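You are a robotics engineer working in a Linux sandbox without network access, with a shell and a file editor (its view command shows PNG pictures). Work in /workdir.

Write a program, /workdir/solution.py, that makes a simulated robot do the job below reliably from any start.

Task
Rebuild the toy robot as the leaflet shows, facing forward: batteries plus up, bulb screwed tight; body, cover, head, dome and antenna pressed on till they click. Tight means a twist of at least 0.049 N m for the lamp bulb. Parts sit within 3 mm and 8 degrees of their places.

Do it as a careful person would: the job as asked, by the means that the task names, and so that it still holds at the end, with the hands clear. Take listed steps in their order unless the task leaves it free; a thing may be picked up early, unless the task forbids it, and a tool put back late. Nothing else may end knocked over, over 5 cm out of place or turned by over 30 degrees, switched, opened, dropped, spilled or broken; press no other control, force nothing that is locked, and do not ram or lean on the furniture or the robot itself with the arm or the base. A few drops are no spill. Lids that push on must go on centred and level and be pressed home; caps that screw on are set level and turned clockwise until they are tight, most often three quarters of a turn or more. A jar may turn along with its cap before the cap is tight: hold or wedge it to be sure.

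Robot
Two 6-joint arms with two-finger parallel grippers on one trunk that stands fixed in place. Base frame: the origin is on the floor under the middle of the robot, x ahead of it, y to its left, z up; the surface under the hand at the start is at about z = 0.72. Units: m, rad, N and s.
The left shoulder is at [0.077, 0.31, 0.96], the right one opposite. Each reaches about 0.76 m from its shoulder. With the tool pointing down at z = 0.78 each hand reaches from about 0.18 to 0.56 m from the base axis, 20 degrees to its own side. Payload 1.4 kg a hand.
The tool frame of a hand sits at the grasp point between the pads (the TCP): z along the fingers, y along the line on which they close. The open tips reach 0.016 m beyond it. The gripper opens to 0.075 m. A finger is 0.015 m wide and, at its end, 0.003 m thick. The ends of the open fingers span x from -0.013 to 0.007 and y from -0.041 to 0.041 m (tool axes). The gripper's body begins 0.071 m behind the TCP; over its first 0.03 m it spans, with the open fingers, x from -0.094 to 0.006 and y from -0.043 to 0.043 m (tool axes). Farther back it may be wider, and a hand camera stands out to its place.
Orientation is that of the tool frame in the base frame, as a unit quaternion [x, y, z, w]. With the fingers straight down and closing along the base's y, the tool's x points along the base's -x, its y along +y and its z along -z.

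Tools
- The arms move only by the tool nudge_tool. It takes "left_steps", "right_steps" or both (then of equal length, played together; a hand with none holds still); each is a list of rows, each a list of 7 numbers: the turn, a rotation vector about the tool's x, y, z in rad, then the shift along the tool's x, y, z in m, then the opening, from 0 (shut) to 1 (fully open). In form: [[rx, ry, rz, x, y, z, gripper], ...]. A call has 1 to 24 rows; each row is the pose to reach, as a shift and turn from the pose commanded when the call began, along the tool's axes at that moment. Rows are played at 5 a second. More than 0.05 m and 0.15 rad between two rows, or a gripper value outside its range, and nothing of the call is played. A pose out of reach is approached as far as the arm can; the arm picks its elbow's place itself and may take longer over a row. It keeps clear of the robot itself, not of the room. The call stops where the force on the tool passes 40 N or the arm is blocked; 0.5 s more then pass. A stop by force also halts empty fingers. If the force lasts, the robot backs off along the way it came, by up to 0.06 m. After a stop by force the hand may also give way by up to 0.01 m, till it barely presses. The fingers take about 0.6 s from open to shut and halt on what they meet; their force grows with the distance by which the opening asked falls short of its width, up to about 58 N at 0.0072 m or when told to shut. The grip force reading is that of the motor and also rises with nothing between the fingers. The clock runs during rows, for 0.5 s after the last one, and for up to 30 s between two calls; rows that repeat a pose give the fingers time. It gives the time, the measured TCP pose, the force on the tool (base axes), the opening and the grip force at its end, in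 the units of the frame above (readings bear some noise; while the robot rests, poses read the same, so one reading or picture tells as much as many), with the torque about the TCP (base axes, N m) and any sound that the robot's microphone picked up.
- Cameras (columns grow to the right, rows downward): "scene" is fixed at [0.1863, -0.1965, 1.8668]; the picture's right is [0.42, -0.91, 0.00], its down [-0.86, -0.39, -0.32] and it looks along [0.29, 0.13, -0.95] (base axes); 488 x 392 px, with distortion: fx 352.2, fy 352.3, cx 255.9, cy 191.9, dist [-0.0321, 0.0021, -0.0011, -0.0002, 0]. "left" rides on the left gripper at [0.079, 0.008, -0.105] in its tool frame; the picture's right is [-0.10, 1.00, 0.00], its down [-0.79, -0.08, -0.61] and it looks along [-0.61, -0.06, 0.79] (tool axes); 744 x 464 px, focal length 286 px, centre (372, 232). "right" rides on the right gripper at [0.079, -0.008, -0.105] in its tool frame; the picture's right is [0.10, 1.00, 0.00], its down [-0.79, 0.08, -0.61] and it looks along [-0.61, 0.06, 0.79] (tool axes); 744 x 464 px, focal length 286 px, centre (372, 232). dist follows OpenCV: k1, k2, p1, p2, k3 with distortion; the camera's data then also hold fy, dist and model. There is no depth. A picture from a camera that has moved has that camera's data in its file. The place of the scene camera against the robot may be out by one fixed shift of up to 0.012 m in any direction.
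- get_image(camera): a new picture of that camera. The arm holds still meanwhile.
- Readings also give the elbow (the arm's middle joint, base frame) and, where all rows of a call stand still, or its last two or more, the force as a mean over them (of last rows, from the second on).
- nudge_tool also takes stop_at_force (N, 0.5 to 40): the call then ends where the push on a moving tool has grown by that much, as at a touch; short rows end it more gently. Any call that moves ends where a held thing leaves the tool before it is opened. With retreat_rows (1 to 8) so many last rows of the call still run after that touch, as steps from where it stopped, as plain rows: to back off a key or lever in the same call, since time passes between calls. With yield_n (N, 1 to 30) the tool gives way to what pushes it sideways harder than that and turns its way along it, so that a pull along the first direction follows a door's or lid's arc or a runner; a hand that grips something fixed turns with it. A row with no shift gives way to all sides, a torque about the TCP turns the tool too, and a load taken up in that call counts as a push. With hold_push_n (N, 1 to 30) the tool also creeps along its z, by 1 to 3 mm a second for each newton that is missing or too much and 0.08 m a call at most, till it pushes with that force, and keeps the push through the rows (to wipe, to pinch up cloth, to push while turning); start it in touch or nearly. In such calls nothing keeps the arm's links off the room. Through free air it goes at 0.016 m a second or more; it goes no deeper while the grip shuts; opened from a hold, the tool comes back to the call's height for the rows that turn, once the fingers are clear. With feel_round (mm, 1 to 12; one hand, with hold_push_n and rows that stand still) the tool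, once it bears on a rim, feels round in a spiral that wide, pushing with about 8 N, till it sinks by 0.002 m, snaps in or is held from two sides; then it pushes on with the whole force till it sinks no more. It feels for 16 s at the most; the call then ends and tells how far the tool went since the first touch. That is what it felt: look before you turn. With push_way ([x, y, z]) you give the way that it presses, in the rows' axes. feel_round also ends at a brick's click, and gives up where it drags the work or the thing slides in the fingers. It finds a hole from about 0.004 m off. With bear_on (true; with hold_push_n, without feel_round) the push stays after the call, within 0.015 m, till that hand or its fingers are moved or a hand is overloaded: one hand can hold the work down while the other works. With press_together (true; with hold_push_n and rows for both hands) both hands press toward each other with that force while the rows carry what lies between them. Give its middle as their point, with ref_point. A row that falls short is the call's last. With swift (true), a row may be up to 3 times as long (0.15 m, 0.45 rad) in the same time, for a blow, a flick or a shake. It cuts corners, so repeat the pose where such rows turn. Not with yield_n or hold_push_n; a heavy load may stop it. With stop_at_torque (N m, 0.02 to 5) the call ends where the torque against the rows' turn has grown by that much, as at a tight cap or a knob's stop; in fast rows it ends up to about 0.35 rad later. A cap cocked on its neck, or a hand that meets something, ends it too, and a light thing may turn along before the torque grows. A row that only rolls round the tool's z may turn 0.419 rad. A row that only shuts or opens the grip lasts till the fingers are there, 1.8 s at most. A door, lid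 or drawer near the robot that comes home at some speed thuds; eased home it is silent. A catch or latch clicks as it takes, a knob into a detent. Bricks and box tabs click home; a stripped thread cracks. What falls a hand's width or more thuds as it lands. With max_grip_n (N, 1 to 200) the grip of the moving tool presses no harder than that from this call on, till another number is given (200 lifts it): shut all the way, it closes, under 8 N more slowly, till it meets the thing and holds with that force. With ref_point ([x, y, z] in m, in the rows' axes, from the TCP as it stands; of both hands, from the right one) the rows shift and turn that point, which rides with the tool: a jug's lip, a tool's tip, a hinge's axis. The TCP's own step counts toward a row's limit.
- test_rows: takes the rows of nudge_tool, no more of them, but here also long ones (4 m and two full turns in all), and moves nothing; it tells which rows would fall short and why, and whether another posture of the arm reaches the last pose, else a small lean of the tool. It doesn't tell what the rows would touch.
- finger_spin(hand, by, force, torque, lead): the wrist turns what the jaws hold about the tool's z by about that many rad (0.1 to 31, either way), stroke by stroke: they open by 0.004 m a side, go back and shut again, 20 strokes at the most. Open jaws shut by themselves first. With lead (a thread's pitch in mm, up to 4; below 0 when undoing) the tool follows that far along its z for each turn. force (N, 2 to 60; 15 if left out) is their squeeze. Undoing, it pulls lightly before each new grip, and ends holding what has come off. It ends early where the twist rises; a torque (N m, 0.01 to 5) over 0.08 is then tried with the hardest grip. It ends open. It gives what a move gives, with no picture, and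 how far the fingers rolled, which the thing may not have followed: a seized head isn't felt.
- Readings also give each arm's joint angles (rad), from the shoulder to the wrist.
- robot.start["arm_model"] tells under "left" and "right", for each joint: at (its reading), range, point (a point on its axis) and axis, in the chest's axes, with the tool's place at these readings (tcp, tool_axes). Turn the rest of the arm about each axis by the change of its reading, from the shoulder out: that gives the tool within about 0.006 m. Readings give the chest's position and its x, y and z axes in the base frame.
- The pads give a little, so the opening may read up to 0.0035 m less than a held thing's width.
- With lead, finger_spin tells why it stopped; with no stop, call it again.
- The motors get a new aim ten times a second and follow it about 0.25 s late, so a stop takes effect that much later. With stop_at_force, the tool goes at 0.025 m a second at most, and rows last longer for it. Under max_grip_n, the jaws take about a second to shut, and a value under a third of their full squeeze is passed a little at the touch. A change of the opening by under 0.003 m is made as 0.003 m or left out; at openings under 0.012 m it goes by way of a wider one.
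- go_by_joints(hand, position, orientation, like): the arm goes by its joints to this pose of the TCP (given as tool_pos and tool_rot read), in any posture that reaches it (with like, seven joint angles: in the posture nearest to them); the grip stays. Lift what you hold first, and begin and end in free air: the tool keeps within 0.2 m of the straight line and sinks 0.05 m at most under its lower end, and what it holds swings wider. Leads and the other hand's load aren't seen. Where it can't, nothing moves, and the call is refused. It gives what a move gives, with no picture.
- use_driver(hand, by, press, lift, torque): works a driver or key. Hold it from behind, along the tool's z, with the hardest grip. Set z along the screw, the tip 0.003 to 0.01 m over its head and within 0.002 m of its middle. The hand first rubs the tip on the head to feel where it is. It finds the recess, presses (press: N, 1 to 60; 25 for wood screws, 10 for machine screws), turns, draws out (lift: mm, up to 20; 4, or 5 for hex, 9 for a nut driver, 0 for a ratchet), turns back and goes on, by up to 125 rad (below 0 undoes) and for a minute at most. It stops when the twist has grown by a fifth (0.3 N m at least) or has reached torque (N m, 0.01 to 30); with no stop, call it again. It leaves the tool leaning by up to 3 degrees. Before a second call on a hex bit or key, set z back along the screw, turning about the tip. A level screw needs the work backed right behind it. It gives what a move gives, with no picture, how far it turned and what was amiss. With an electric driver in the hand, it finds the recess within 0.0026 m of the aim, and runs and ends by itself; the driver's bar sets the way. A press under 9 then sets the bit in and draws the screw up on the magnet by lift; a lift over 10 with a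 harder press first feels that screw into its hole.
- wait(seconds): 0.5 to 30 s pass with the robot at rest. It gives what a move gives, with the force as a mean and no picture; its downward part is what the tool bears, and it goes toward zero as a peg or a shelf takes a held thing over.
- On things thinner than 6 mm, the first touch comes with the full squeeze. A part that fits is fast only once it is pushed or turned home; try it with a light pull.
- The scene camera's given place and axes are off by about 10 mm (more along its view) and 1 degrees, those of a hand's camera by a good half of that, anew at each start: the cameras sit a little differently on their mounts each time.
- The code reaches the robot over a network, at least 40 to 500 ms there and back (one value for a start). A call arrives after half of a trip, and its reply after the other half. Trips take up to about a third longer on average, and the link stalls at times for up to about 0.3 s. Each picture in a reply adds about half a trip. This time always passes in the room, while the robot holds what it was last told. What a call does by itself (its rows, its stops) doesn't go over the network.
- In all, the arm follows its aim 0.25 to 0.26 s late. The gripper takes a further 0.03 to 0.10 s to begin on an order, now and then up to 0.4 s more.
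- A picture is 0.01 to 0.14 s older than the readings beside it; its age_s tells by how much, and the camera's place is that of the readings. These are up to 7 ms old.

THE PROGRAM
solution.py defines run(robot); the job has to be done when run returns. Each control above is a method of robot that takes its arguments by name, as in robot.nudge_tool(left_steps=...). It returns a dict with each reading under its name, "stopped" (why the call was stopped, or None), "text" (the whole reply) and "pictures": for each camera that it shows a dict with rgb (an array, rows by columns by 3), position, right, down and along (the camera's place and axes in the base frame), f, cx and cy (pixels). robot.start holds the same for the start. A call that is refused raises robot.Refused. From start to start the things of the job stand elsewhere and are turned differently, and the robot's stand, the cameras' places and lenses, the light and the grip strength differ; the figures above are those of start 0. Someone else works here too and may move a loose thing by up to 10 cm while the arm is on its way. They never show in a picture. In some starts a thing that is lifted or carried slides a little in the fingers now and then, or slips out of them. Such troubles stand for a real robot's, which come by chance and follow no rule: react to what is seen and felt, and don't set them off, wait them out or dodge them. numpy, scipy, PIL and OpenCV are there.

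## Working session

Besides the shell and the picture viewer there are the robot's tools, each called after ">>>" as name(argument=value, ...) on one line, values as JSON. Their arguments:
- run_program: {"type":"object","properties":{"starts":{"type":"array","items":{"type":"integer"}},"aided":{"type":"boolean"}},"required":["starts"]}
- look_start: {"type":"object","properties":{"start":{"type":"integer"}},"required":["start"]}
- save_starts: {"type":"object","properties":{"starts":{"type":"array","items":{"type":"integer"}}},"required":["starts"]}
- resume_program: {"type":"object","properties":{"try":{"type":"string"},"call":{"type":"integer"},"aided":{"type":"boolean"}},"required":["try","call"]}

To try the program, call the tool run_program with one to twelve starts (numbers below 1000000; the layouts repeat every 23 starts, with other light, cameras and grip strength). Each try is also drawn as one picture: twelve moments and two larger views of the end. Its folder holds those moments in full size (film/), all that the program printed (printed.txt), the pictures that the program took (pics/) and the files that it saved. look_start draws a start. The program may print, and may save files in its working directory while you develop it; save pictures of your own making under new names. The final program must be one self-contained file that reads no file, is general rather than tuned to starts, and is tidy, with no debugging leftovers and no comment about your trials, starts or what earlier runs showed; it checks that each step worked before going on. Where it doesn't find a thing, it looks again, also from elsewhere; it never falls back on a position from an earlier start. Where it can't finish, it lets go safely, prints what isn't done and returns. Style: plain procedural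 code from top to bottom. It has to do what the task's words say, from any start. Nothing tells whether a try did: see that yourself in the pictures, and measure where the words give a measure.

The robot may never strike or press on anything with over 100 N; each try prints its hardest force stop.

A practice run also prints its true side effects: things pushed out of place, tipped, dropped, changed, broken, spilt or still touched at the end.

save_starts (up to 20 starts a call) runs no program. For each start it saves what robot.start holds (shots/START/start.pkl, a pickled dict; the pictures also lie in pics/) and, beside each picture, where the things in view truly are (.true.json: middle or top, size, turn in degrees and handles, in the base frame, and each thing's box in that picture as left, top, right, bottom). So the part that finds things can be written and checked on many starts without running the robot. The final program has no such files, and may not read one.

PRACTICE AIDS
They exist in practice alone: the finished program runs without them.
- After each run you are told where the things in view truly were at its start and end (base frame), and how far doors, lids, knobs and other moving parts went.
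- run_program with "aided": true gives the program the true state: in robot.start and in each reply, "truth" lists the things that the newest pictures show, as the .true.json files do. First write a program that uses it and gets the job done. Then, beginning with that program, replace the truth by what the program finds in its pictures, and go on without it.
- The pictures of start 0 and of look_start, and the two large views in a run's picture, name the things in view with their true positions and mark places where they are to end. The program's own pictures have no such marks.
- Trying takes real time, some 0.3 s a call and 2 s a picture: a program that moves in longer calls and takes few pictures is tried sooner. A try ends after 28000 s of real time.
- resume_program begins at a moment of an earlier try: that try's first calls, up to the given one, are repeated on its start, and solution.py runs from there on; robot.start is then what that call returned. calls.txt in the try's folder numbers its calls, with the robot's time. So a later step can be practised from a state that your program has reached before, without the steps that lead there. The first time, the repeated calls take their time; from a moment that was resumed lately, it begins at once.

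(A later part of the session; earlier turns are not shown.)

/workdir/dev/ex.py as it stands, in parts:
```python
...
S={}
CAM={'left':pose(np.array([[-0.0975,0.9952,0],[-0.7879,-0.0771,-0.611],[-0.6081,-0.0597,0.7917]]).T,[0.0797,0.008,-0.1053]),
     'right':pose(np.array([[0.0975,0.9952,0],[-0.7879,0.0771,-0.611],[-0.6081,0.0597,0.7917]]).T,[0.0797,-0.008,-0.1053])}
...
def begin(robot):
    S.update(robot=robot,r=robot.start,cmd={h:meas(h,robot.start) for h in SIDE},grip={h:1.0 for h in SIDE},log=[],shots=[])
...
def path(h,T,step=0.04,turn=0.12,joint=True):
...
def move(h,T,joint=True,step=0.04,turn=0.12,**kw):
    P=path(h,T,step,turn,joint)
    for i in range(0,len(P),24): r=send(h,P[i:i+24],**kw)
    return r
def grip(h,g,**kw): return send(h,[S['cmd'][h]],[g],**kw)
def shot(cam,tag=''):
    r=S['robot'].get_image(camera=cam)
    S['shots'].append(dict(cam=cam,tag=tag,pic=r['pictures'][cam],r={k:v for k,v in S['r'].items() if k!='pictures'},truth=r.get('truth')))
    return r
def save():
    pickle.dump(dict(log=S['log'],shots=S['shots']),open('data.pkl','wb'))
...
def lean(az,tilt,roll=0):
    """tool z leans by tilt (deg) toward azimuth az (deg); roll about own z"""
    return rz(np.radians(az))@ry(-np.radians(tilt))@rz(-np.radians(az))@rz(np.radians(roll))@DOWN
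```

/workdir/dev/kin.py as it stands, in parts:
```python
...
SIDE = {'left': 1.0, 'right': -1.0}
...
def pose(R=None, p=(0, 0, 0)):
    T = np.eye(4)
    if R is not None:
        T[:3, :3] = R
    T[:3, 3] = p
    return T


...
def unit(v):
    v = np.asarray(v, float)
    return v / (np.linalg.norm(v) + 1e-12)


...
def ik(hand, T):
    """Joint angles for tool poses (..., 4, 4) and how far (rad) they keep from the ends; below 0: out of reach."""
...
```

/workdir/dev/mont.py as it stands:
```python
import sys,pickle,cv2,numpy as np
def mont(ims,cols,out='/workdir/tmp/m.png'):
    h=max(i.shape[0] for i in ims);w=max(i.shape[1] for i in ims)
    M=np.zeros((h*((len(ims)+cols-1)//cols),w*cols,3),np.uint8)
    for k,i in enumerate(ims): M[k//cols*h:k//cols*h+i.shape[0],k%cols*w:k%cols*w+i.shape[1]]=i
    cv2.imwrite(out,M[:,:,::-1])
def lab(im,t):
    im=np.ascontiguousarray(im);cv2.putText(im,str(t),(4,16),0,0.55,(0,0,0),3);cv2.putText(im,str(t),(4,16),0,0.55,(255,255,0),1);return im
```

```bash
cd /workdir
cat > solution.py <<'E'
import sys; sys.path.insert(0,'/workdir/dev')
from ex import *
def safe(h,T):
    U=S['cmd'][h].copy();U[2,3]=max(U[2,3],0.88)
    if ik(h,U)[1]>0: move(h,U)
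    U=T.copy();U[2,3]=max(U[2,3],0.88)
    if ik(h,U)[1]>0: move(h,U)
    move(h,T)
def view(h,point,R,dist=0.13,up=0.2,tag='',zmin=0.80):
    d=CAM[h][:3,:3]@unit([0,-up,1])
    while True:
        p=np.array(point)-R@(CAM[h][:3,3]+d*dist)
        if p[2]>zmin and (p+R@[0.1,0,-0.09])[2]>zmin+0.02 and (p+R@[-0.095,0,-0.07])[2]>zmin+0.02 : break
        dist+=0.005
        if dist>0.3: return
    T=pose(R,p)
    if ik(h,T)[1]<0.03: return
    safe(h,T); shot(h,tag); return True
def run(robot):
    begin(robot)
    tr={}
    for t in robot.start['truth']: tr.setdefault(t['name'],t)
    home={h:pose(lean(0,0),[0.3,0.42*SIDE[h],0.93]) for h in SIDE}
    for h in SIDE: move(h,home[h])
    rng=np.random.default_rng(int(robot.start['left_tool_pos'][0]*1e4))
    for h,names in (('right',['track base','shoulder cover','robot arm','robot head','lamp bulb','lamp dome','antenna']),('left',['robot body','robot leg','battery','dial panel','track base'])):
        for n in names:
            if n not in tr: continue
            p=np.array(tr[n]['centre']);k=0
            az0=np.degrees(np.arctan2(p[1]-0.3*SIDE[h],p[0]-0.06))
            for i in range(40):
                az=az0+rng.uniform(-100,100)
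                zm=0.835 if p[0]>0.43 else 0.775
                if n in ('lamp bulb','antenna','robot head') and p[1]<tr['shoulder cover']['centre'][1]-0.1: zm=0.79
                if view(h,p,lean(az,rng.uniform(0,35),az+rng.uniform(-40,40)),tag=n,zmin=zm): k+=1
                if k==(4 if n=='track base' else 3): break
        safe(h,home[h])
    # the grippers
    for h,o in (('right','left'),('left','right')):
        s=SIDE[h]
        move(o,pose(lean(0,20,0),[0.36,-0.3*s,0.95]))
        for g in (1,0.5,0.25,0):
            grip(o,g); shot(o,'fingers')
        if h=='left': break
        for roll,g in ((0,1),(-90,1),(-45,0),(60,1)):
            move(h,pose(lean(0,0,roll),[0.36,0.1*s,0.83])); grip(h,g)
            move(o,pose(lean(90*s,50,90*s),[0.36,-0.06*s,0.90])); shot(o,'other')
            move(o,pose(lean(90*s,50,90*s),[0.36,-0.16*s,0.93]))
        move(h,home[h]); move(o,home[o])
    save()
E
```

```text
(no output)
```

>>> run_program(starts=[1,10,0,3], aided=true)

```text
start 1: the program ran to its end; ended at 192 s after 166 calls; force stops 0; side effects: none; picture: runs/008_start1/film.png
truly, at the start (base frame, m): track base middle [0.556, -0.174, 0.767], turned -77.0 degrees; robot leg middle [0.662, 0.185, 0.733], turned 2.0 degrees; robot leg middle [0.536, 0.103, 0.761], turned 175.0 degrees; battery middle [0.49, 0.11, 0.748], turned -90.0 degrees; battery middle [0.513, 0.17, 0.744], turned 71.0 degrees; dial panel middle [0.49, -0.012, 0.754], turned -90.0 degrees; robot arm middle [0.62, -0.315, 0.779], turned -90.0 degrees; robot arm middle [0.62, -0.42, 0.779], turned -90.0 degrees; robot body middle [0.586, -0.025, 0.762], turned -103.0 degrees; shoulder cover middle [0.552, -0.35, 0.751], turned -90.0 degrees; robot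 head middle [0.691, -0.497, 0.742], turned -92.0 degrees; lamp bulb middle [0.514, -0.55, 0.727], turned 37.0 degrees; lamp dome middle [0.368, -0.298, 0.739], turned 109.0 degrees; antenna middle [0.454, -0.474, 0.726], turned -180.0 degrees; foam block middle [0.555, -0.38, 0.762], turned -90.0 degrees
truly, at the end (base frame, m): track base middle [0.556, -0.174, 0.767], turned -77.0 degrees; robot leg middle [0.662, 0.185, 0.733], turned 2.0 degrees; robot leg middle [0.536, 0.103, 0.761], turned 176.0 degrees; battery middle [0.49, 0.11, 0.748], turned -90.0 degrees; battery middle [0.513, 0.17, 0.744], turned 71.0 degrees; dial panel middle [0.49, -0.012, 0.754], turned -90.0 degrees; robot arm middle [0.62, -0.315, 0.779], turned -90.0 degrees; robot arm middle [0.62, -0.42, 0.779], turned -90.0 degrees; robot body middle [0.592, 0.043, 0.762], turned -107.0 degrees; shoulder cover middle [0.552, -0.35, 0.751], turned -90.0 degrees; robot head middle [0.691, -0.497, 0.742], turned -92.0 degrees; lamp bulb middle [0.514, -0.55, 0.727], turned 37.0 degrees; lamp dome middle [0.368, -0.298, 0.739], turned 109.0 degrees; antenna middle [0.454, -0.474, 0.726], turned -180.0 degrees; foam block middle [0.555, -0.38, 0.762], turned -90.0 degrees; foam block middle [0.555, 0.04, 0.728], turned -90.0 degrees

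start 10: the program ran to its end; ended at 244 s after 191 calls; force stops 0; side effects: none; picture: runs/008_start10/film.png
truly, at the start (base frame, m): track base middle [0.517, -0.091, 0.767], turned -99.0 degrees; robot leg middle [0.643, 0.233, 0.761], turned -170.0 degrees; robot leg middle [0.554, 0.159, 0.761], turned -107.0 degrees; battery middle [0.484, 0.265, 0.744], turned 72.0 degrees; battery middle [0.528, 0.248, 0.744], turned -49.0 degrees; dial panel middle [0.49, 0.088, 0.754], turned -90.0 degrees; robot arm middle [0.62, -0.215, 0.779], turned -90.0 degrees; robot arm middle [0.62, -0.32, 0.779], turned -90.0 degrees; robot body middle [0.601, 0.049, 0.762], turned 139.0 degrees; shoulder cover middle [0.552, -0.25, 0.751], turned -90.0 degrees; robot head middle [0.57, -0.419, 0.741], turned 135.0 degrees; lamp bulb middle [0.487, -0.305, 0.742], turned -90.0 degrees; lamp dome middle [0.388, -0.21, 0.739], turned 42.0 degrees; antenna middle [0.456, -0.433, 0.726], turned 87.0 degrees; foam block middle [0.555, -0.28, 0.762], turned -90.0 degrees; foam block middle [0.555, 0.14, 0.728], turned -90.0 degrees
truly, at the end (base frame, m): track base middle [0.517, -0.091, 0.767], turned -99.0 degrees; robot leg middle [0.643, 0.233, 0.761], turned -170.0 degrees; robot leg middle [0.554, 0.159, 0.761], turned -107.0 degrees; battery middle [0.484, 0.265, 0.744], turned 72.0 degrees; battery middle [0.528, 0.248, 0.744], turned -49.0 degrees; dial panel middle [0.49, 0.088, 0.754], turned -90.0 degrees; robot arm middle [0.62, -0.215, 0.779], turned -90.0 degrees; robot arm middle [0.62, -0.32, 0.779], turned -90.0 degrees; robot body middle [0.601, 0.049, 0.762], turned 139.0 degrees; shoulder cover middle [0.552, -0.25,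 0.751], turned -90.0 degrees; robot head middle [0.57, -0.419, 0.741], turned 135.0 degrees; lamp bulb middle [0.487, -0.305, 0.742], turned -90.0 degrees; lamp dome middle [0.388, -0.21, 0.739], turned 42.0 degrees; antenna middle [0.456, -0.433, 0.726], turned 87.0 degrees; foam block middle [0.555, -0.28, 0.762], turned -90.0 degrees; foam block middle [0.555, 0.14, 0.728], turned -90.0 degrees

start 0: the program ran to its end; ended at 291 s after 183 calls; force stops 0; side effects: none; picture: runs/008_start0/film.png
truly, at the start (base frame, m): track base middle [0.627, -0.037, 0.767], turned -81.0 degrees; robot leg middle [0.532, 0.169, 0.761], turned -13.0 degrees; robot leg middle [0.51, 0.219, 0.761], turned 64.0 degrees; battery middle [0.491, 0.327, 0.744], turned -100.0 degrees; battery middle [0.572, 0.328, 0.744], turned -39.0 degrees; dial panel middle [0.49, 0.138, 0.754], turned -90.0 degrees; robot arm middle [0.62, -0.165, 0.779], turned -90.0 degrees; robot arm middle [0.62, -0.27, 0.779], turned -90.0 degrees; robot body middle [0.671, 0.119, 0.758], turned 119.0 degrees; shoulder cover middle [0.552, -0.2, 0.751], turned -90.0 degrees; robot head middle [0.55, -0.3, 0.757], turned 0.0 degrees; lamp bulb middle [0.486, -0.34, 0.727], turned -1.0 degrees; lamp dome middle [0.487, -0.18, 0.755], turned -90.0 degrees; antenna middle [0.502, -0.397, 0.726], turned -25.0 degrees; red price sign middle [0.29, -0.75, 0.737], turned -90.0 degrees; green size sign middle [0.37, -0.75, 0.737], turned -90.0 degrees
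truly, at the end (base frame, m): track base middle [0.627, -0.037, 0.767], turned -81.0 degrees; robot leg middle [0.532, 0.169, 0.761], turned -13.0 degrees; robot leg middle [0.51, 0.219, 0.761], turned 64.0 degrees; battery middle [0.491, 0.327, 0.744], turned -100.0 degrees; battery middle [0.572, 0.328, 0.744], turned -39.0 degrees; dial panel middle [0.49, 0.138, 0.754], turned -90.0 degrees; robot arm middle [0.62, -0.166, 0.779], turned -90.0 degrees; robot arm middle [0.62, -0.27, 0.779], turned -90.0 degrees; robot body middle [0.671, 0.119, 0.758], turned 119.0 degrees; shoulder cover middle [0.553, -0.2, 0.751], turned -90.0 degrees; robot head middle [0.55, -0.3, 0.757], turned 0.0 degrees; lamp bulb middle [0.486, -0.34, 0.727], turned -1.0 degrees; lamp dome middle [0.487, -0.18, 0.755], turned -90.0 degrees; antenna middle [0.502, -0.397, 0.726], turned -25.0 degrees; foam block middle [0.555, -0.23, 0.762], turned -90.0 degrees; foam block middle [0.555, 0.19, 0.728], turned -90.0 degrees

start 3: the program ran to its end; ended at 277 s after 183 calls; force stops 0; side effects: none; picture: runs/008_start3/film.png
truly, at the start (base frame, m): track base middle [0.625, -0.073, 0.767], turned 99.0 degrees; robot leg middle [0.598, 0.309, 0.745], turned 58.0 degrees; robot leg middle [0.49, 0.214, 0.761], turned 83.0 degrees; battery middle [0.527, 0.232, 0.744], turned -172.0 degrees; battery middle [0.487, 0.142, 0.748], turned -91.0 degrees; dial panel middle [0.486, 0.07, 0.754], turned -91.0 degrees; robot arm middle [0.62, -0.215, 0.779], turned -90.0 degrees; robot arm middle [0.62, -0.32, 0.779], turned -90.0 degrees; robot body middle [0.625, 0.062, 0.762], turned 173.0 degrees; shoulder cover middle [0.552, -0.25, 0.751], turned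 -90.0 degrees; robot head middle [0.578, -0.417, 0.741], turned -132.0 degrees; lamp bulb middle [0.466, -0.406, 0.727], turned 38.0 degrees; lamp dome middle [0.38, -0.178, 0.739], turned -8.0 degrees; antenna middle [0.46, -0.443, 0.726], turned -139.0 degrees; foam block middle [0.555, -0.28, 0.762], turned -90.0 degrees
truly, at the end (base frame, m): track base middle [0.625, -0.073, 0.767], turned 99.0 degrees; robot leg middle [0.598, 0.309, 0.745], turned 58.0 degrees; robot leg middle [0.49, 0.214, 0.761], turned 83.0 degrees; battery middle [0.527, 0.232, 0.744], turned -172.0 degrees; battery middle [0.487, 0.142, 0.748], turned -91.0 degrees; dial panel middle [0.486, 0.07, 0.754], turned -91.0 degrees; robot arm middle [0.62, -0.215, 0.779], turned -90.0 degrees; robot arm middle [0.62, -0.32, 0.779], turned -90.0 degrees; robot body middle [0.625, 0.062, 0.762], turned 173.0 degrees; shoulder cover middle [0.552, -0.25, 0.751], turned -90.0 degrees; robot head middle [0.578, -0.417, 0.741], turned -132.0 degrees; lamp bulb middle [0.466, -0.406, 0.727], turned 38.0 degrees; lamp dome middle [0.38, -0.178, 0.739], turned -8.0 degrees; antenna middle [0.46, -0.443, 0.726], turned -139.0 degrees; foam block middle [0.555, -0.28, 0.762], turned -90.0 degrees; foam block middle [0.552, 0.121, 0.728], turned -91.0 degrees
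```

```bash
cd /workdir; python3 - <<'E'
import sys; sys.path.insert(0,'/workdir/dev')
from mont import *
for s in (1,10,0,3):
    D=pickle.load(open(f'runs/008_start{s}/data.pkl','rb'))['shots']
    print(s,[(i,d['tag'][-5:]) for i,d in enumerate(D) if i==0 or D[i-1]['tag']!=d['tag']],len(D))
print({(t['name'],tuple(t['size'])) for d in D for t in d['truth'] if 'foam' in t['name']})
D=pickle.load(open('runs/008_start1/data.pkl','rb'))['shots']
I=[i for i,d in enumerate(D) if d['tag'] in('other','fingers')]
mont([lab(D[i]['pic']['rgb'][::-1,::-1],i) for i in (I[4:8]+[I[8],I[11]])],2)
E
```

```text
1 [(0, ' base'), (4, 'cover'), (7, 't arm'), (10, ' bulb'), (13, ' dome'), (16, 'tenna'), (19, ' body'), (22, 't leg'), (25, 'ttery'), (28, 'panel'), (31, 'ngers'), (35, 'other'), (39, 'ngers')] 43
10 [(0, ' base'), (4, 'cover'), (7, 't arm'), (10, ' head'), (13, ' bulb'), (16, ' dome'), (19, 'tenna'), (22, ' body'), (25, 't leg'), (28, 'ttery'), (31, 'panel'), (34, ' base'), (38, 'ngers'), (42, 'other'), (46, 'ngers')] 50
0 [(0, ' base'), (3, 'cover'), (6, 't arm'), (9, ' head'), (12, ' bulb'), (15, ' dome'), (18, 'tenna'), (21, ' body'), (24, 't leg'), (27, 'ttery'), (30, 'panel'), (33, ' base'), (35, 'ngers'), (39, 'other'), (43, 'ngers')] 47
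3 [(0, ' base'), (4, 'cover'), (7, 't arm'), (10, ' head'), (13, ' bulb'), (16, ' dome'), (19, 'tenna'), (22, ' body'), (25, 't leg'), (28, 'ttery'), (31, 'panel'), (34, 'ngers'), (38, 'other'), (42, 'ngers')] 46
{('foam block', (0.2, 0.19, 0.085)), ('foam block', (0.2, 0.19, 0.016))}
```

View /workdir/tmp/m.png

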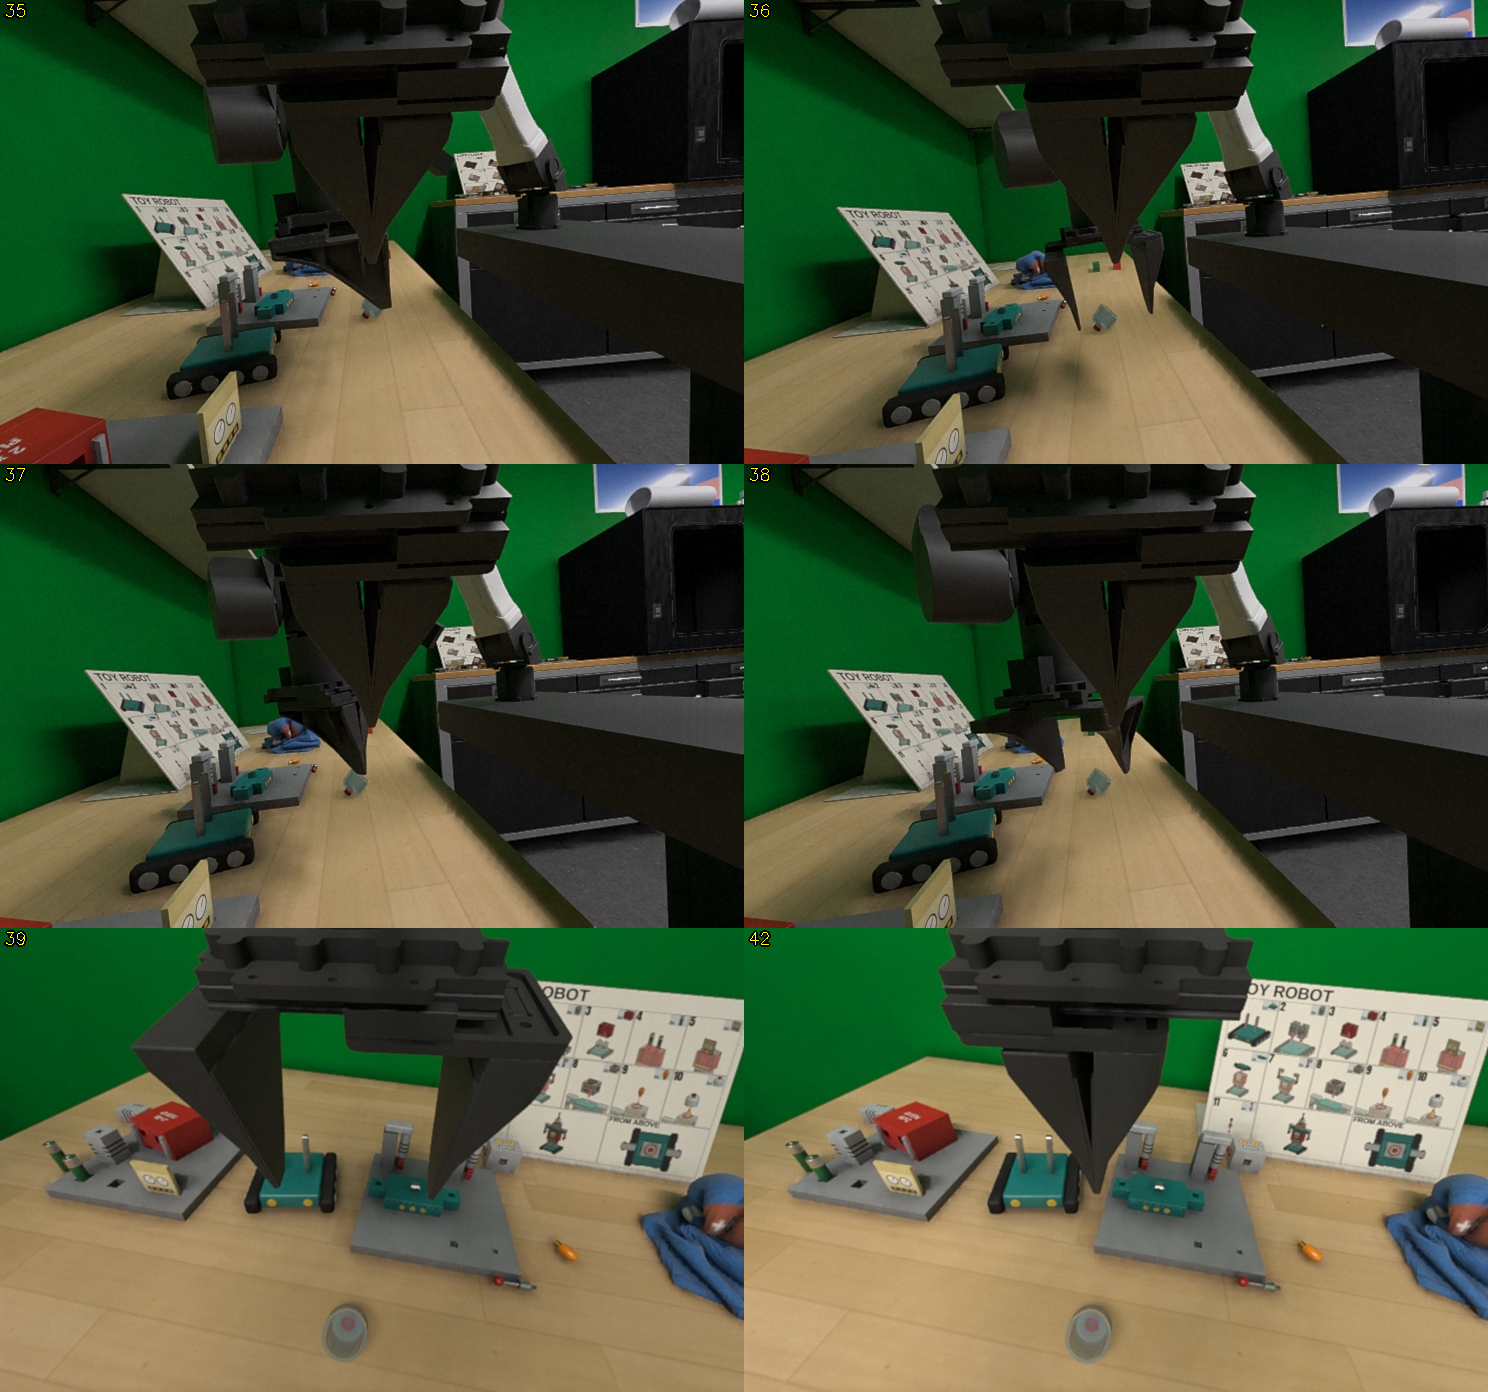

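```bash
cd /workdir; cat > dev/shots.py <<'E'
import sys; sys.path.insert(0,'/workdir/dev')
from mont import *
from kin import *
RUNS={9:'006_start9',1:'008_start1',10:'008_start10',0:'008_start0',3:'008_start3'}
_D={}
def shots(s):
    if s not in _D: _D[s]=pickle.load(open(f'/workdir/runs/{RUNS[s]}/data.pkl','rb'))['shots']
    return _D[s]
def proj(p,P):
    d=np.array(P)-p['position'];z=d@p['along']
    return np.array([p['cx']+p['f']*(d@p['right'])/z,p['cy']+p['f']*(d@p['down'])/z]),z
def crop(im,u,r,size):
    k=size/(2*r);M=np.array([[-k,0,size/2+k*u[0]],[0,-k,size/2+k*u[1]]])
    return cv2.warpAffine(im,M,(size,size),flags=cv2.INTER_CUBIC)
def crops(name,rad,size=320,zmax=0.2):
    out=[]
    for s in RUNS:
        for i,d in enumerate(shots(s)):
            for t in d['truth'] or []:
                if t['name']==name:
                    u,z=proj(d['pic'],t['centre'])
                    if 0<z<zmax and 200<u[0]<540 and 50<u[1]<205: out.append(lab(crop(d['pic']['rgb'],u,rad*286/z,size),f'{s}.{i} y{t["yaw"]:.0f} t{t["tilt"]}'))
    return out
E
python3 - <<'E'
import sys; sys.path.insert(0,'/workdir/dev')
from shots import *
a=crops('robot body',0.07)[:12];b=crops('robot head',0.05)[:12]
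mont(a+b,6)
E
```

```text
(no output)
```

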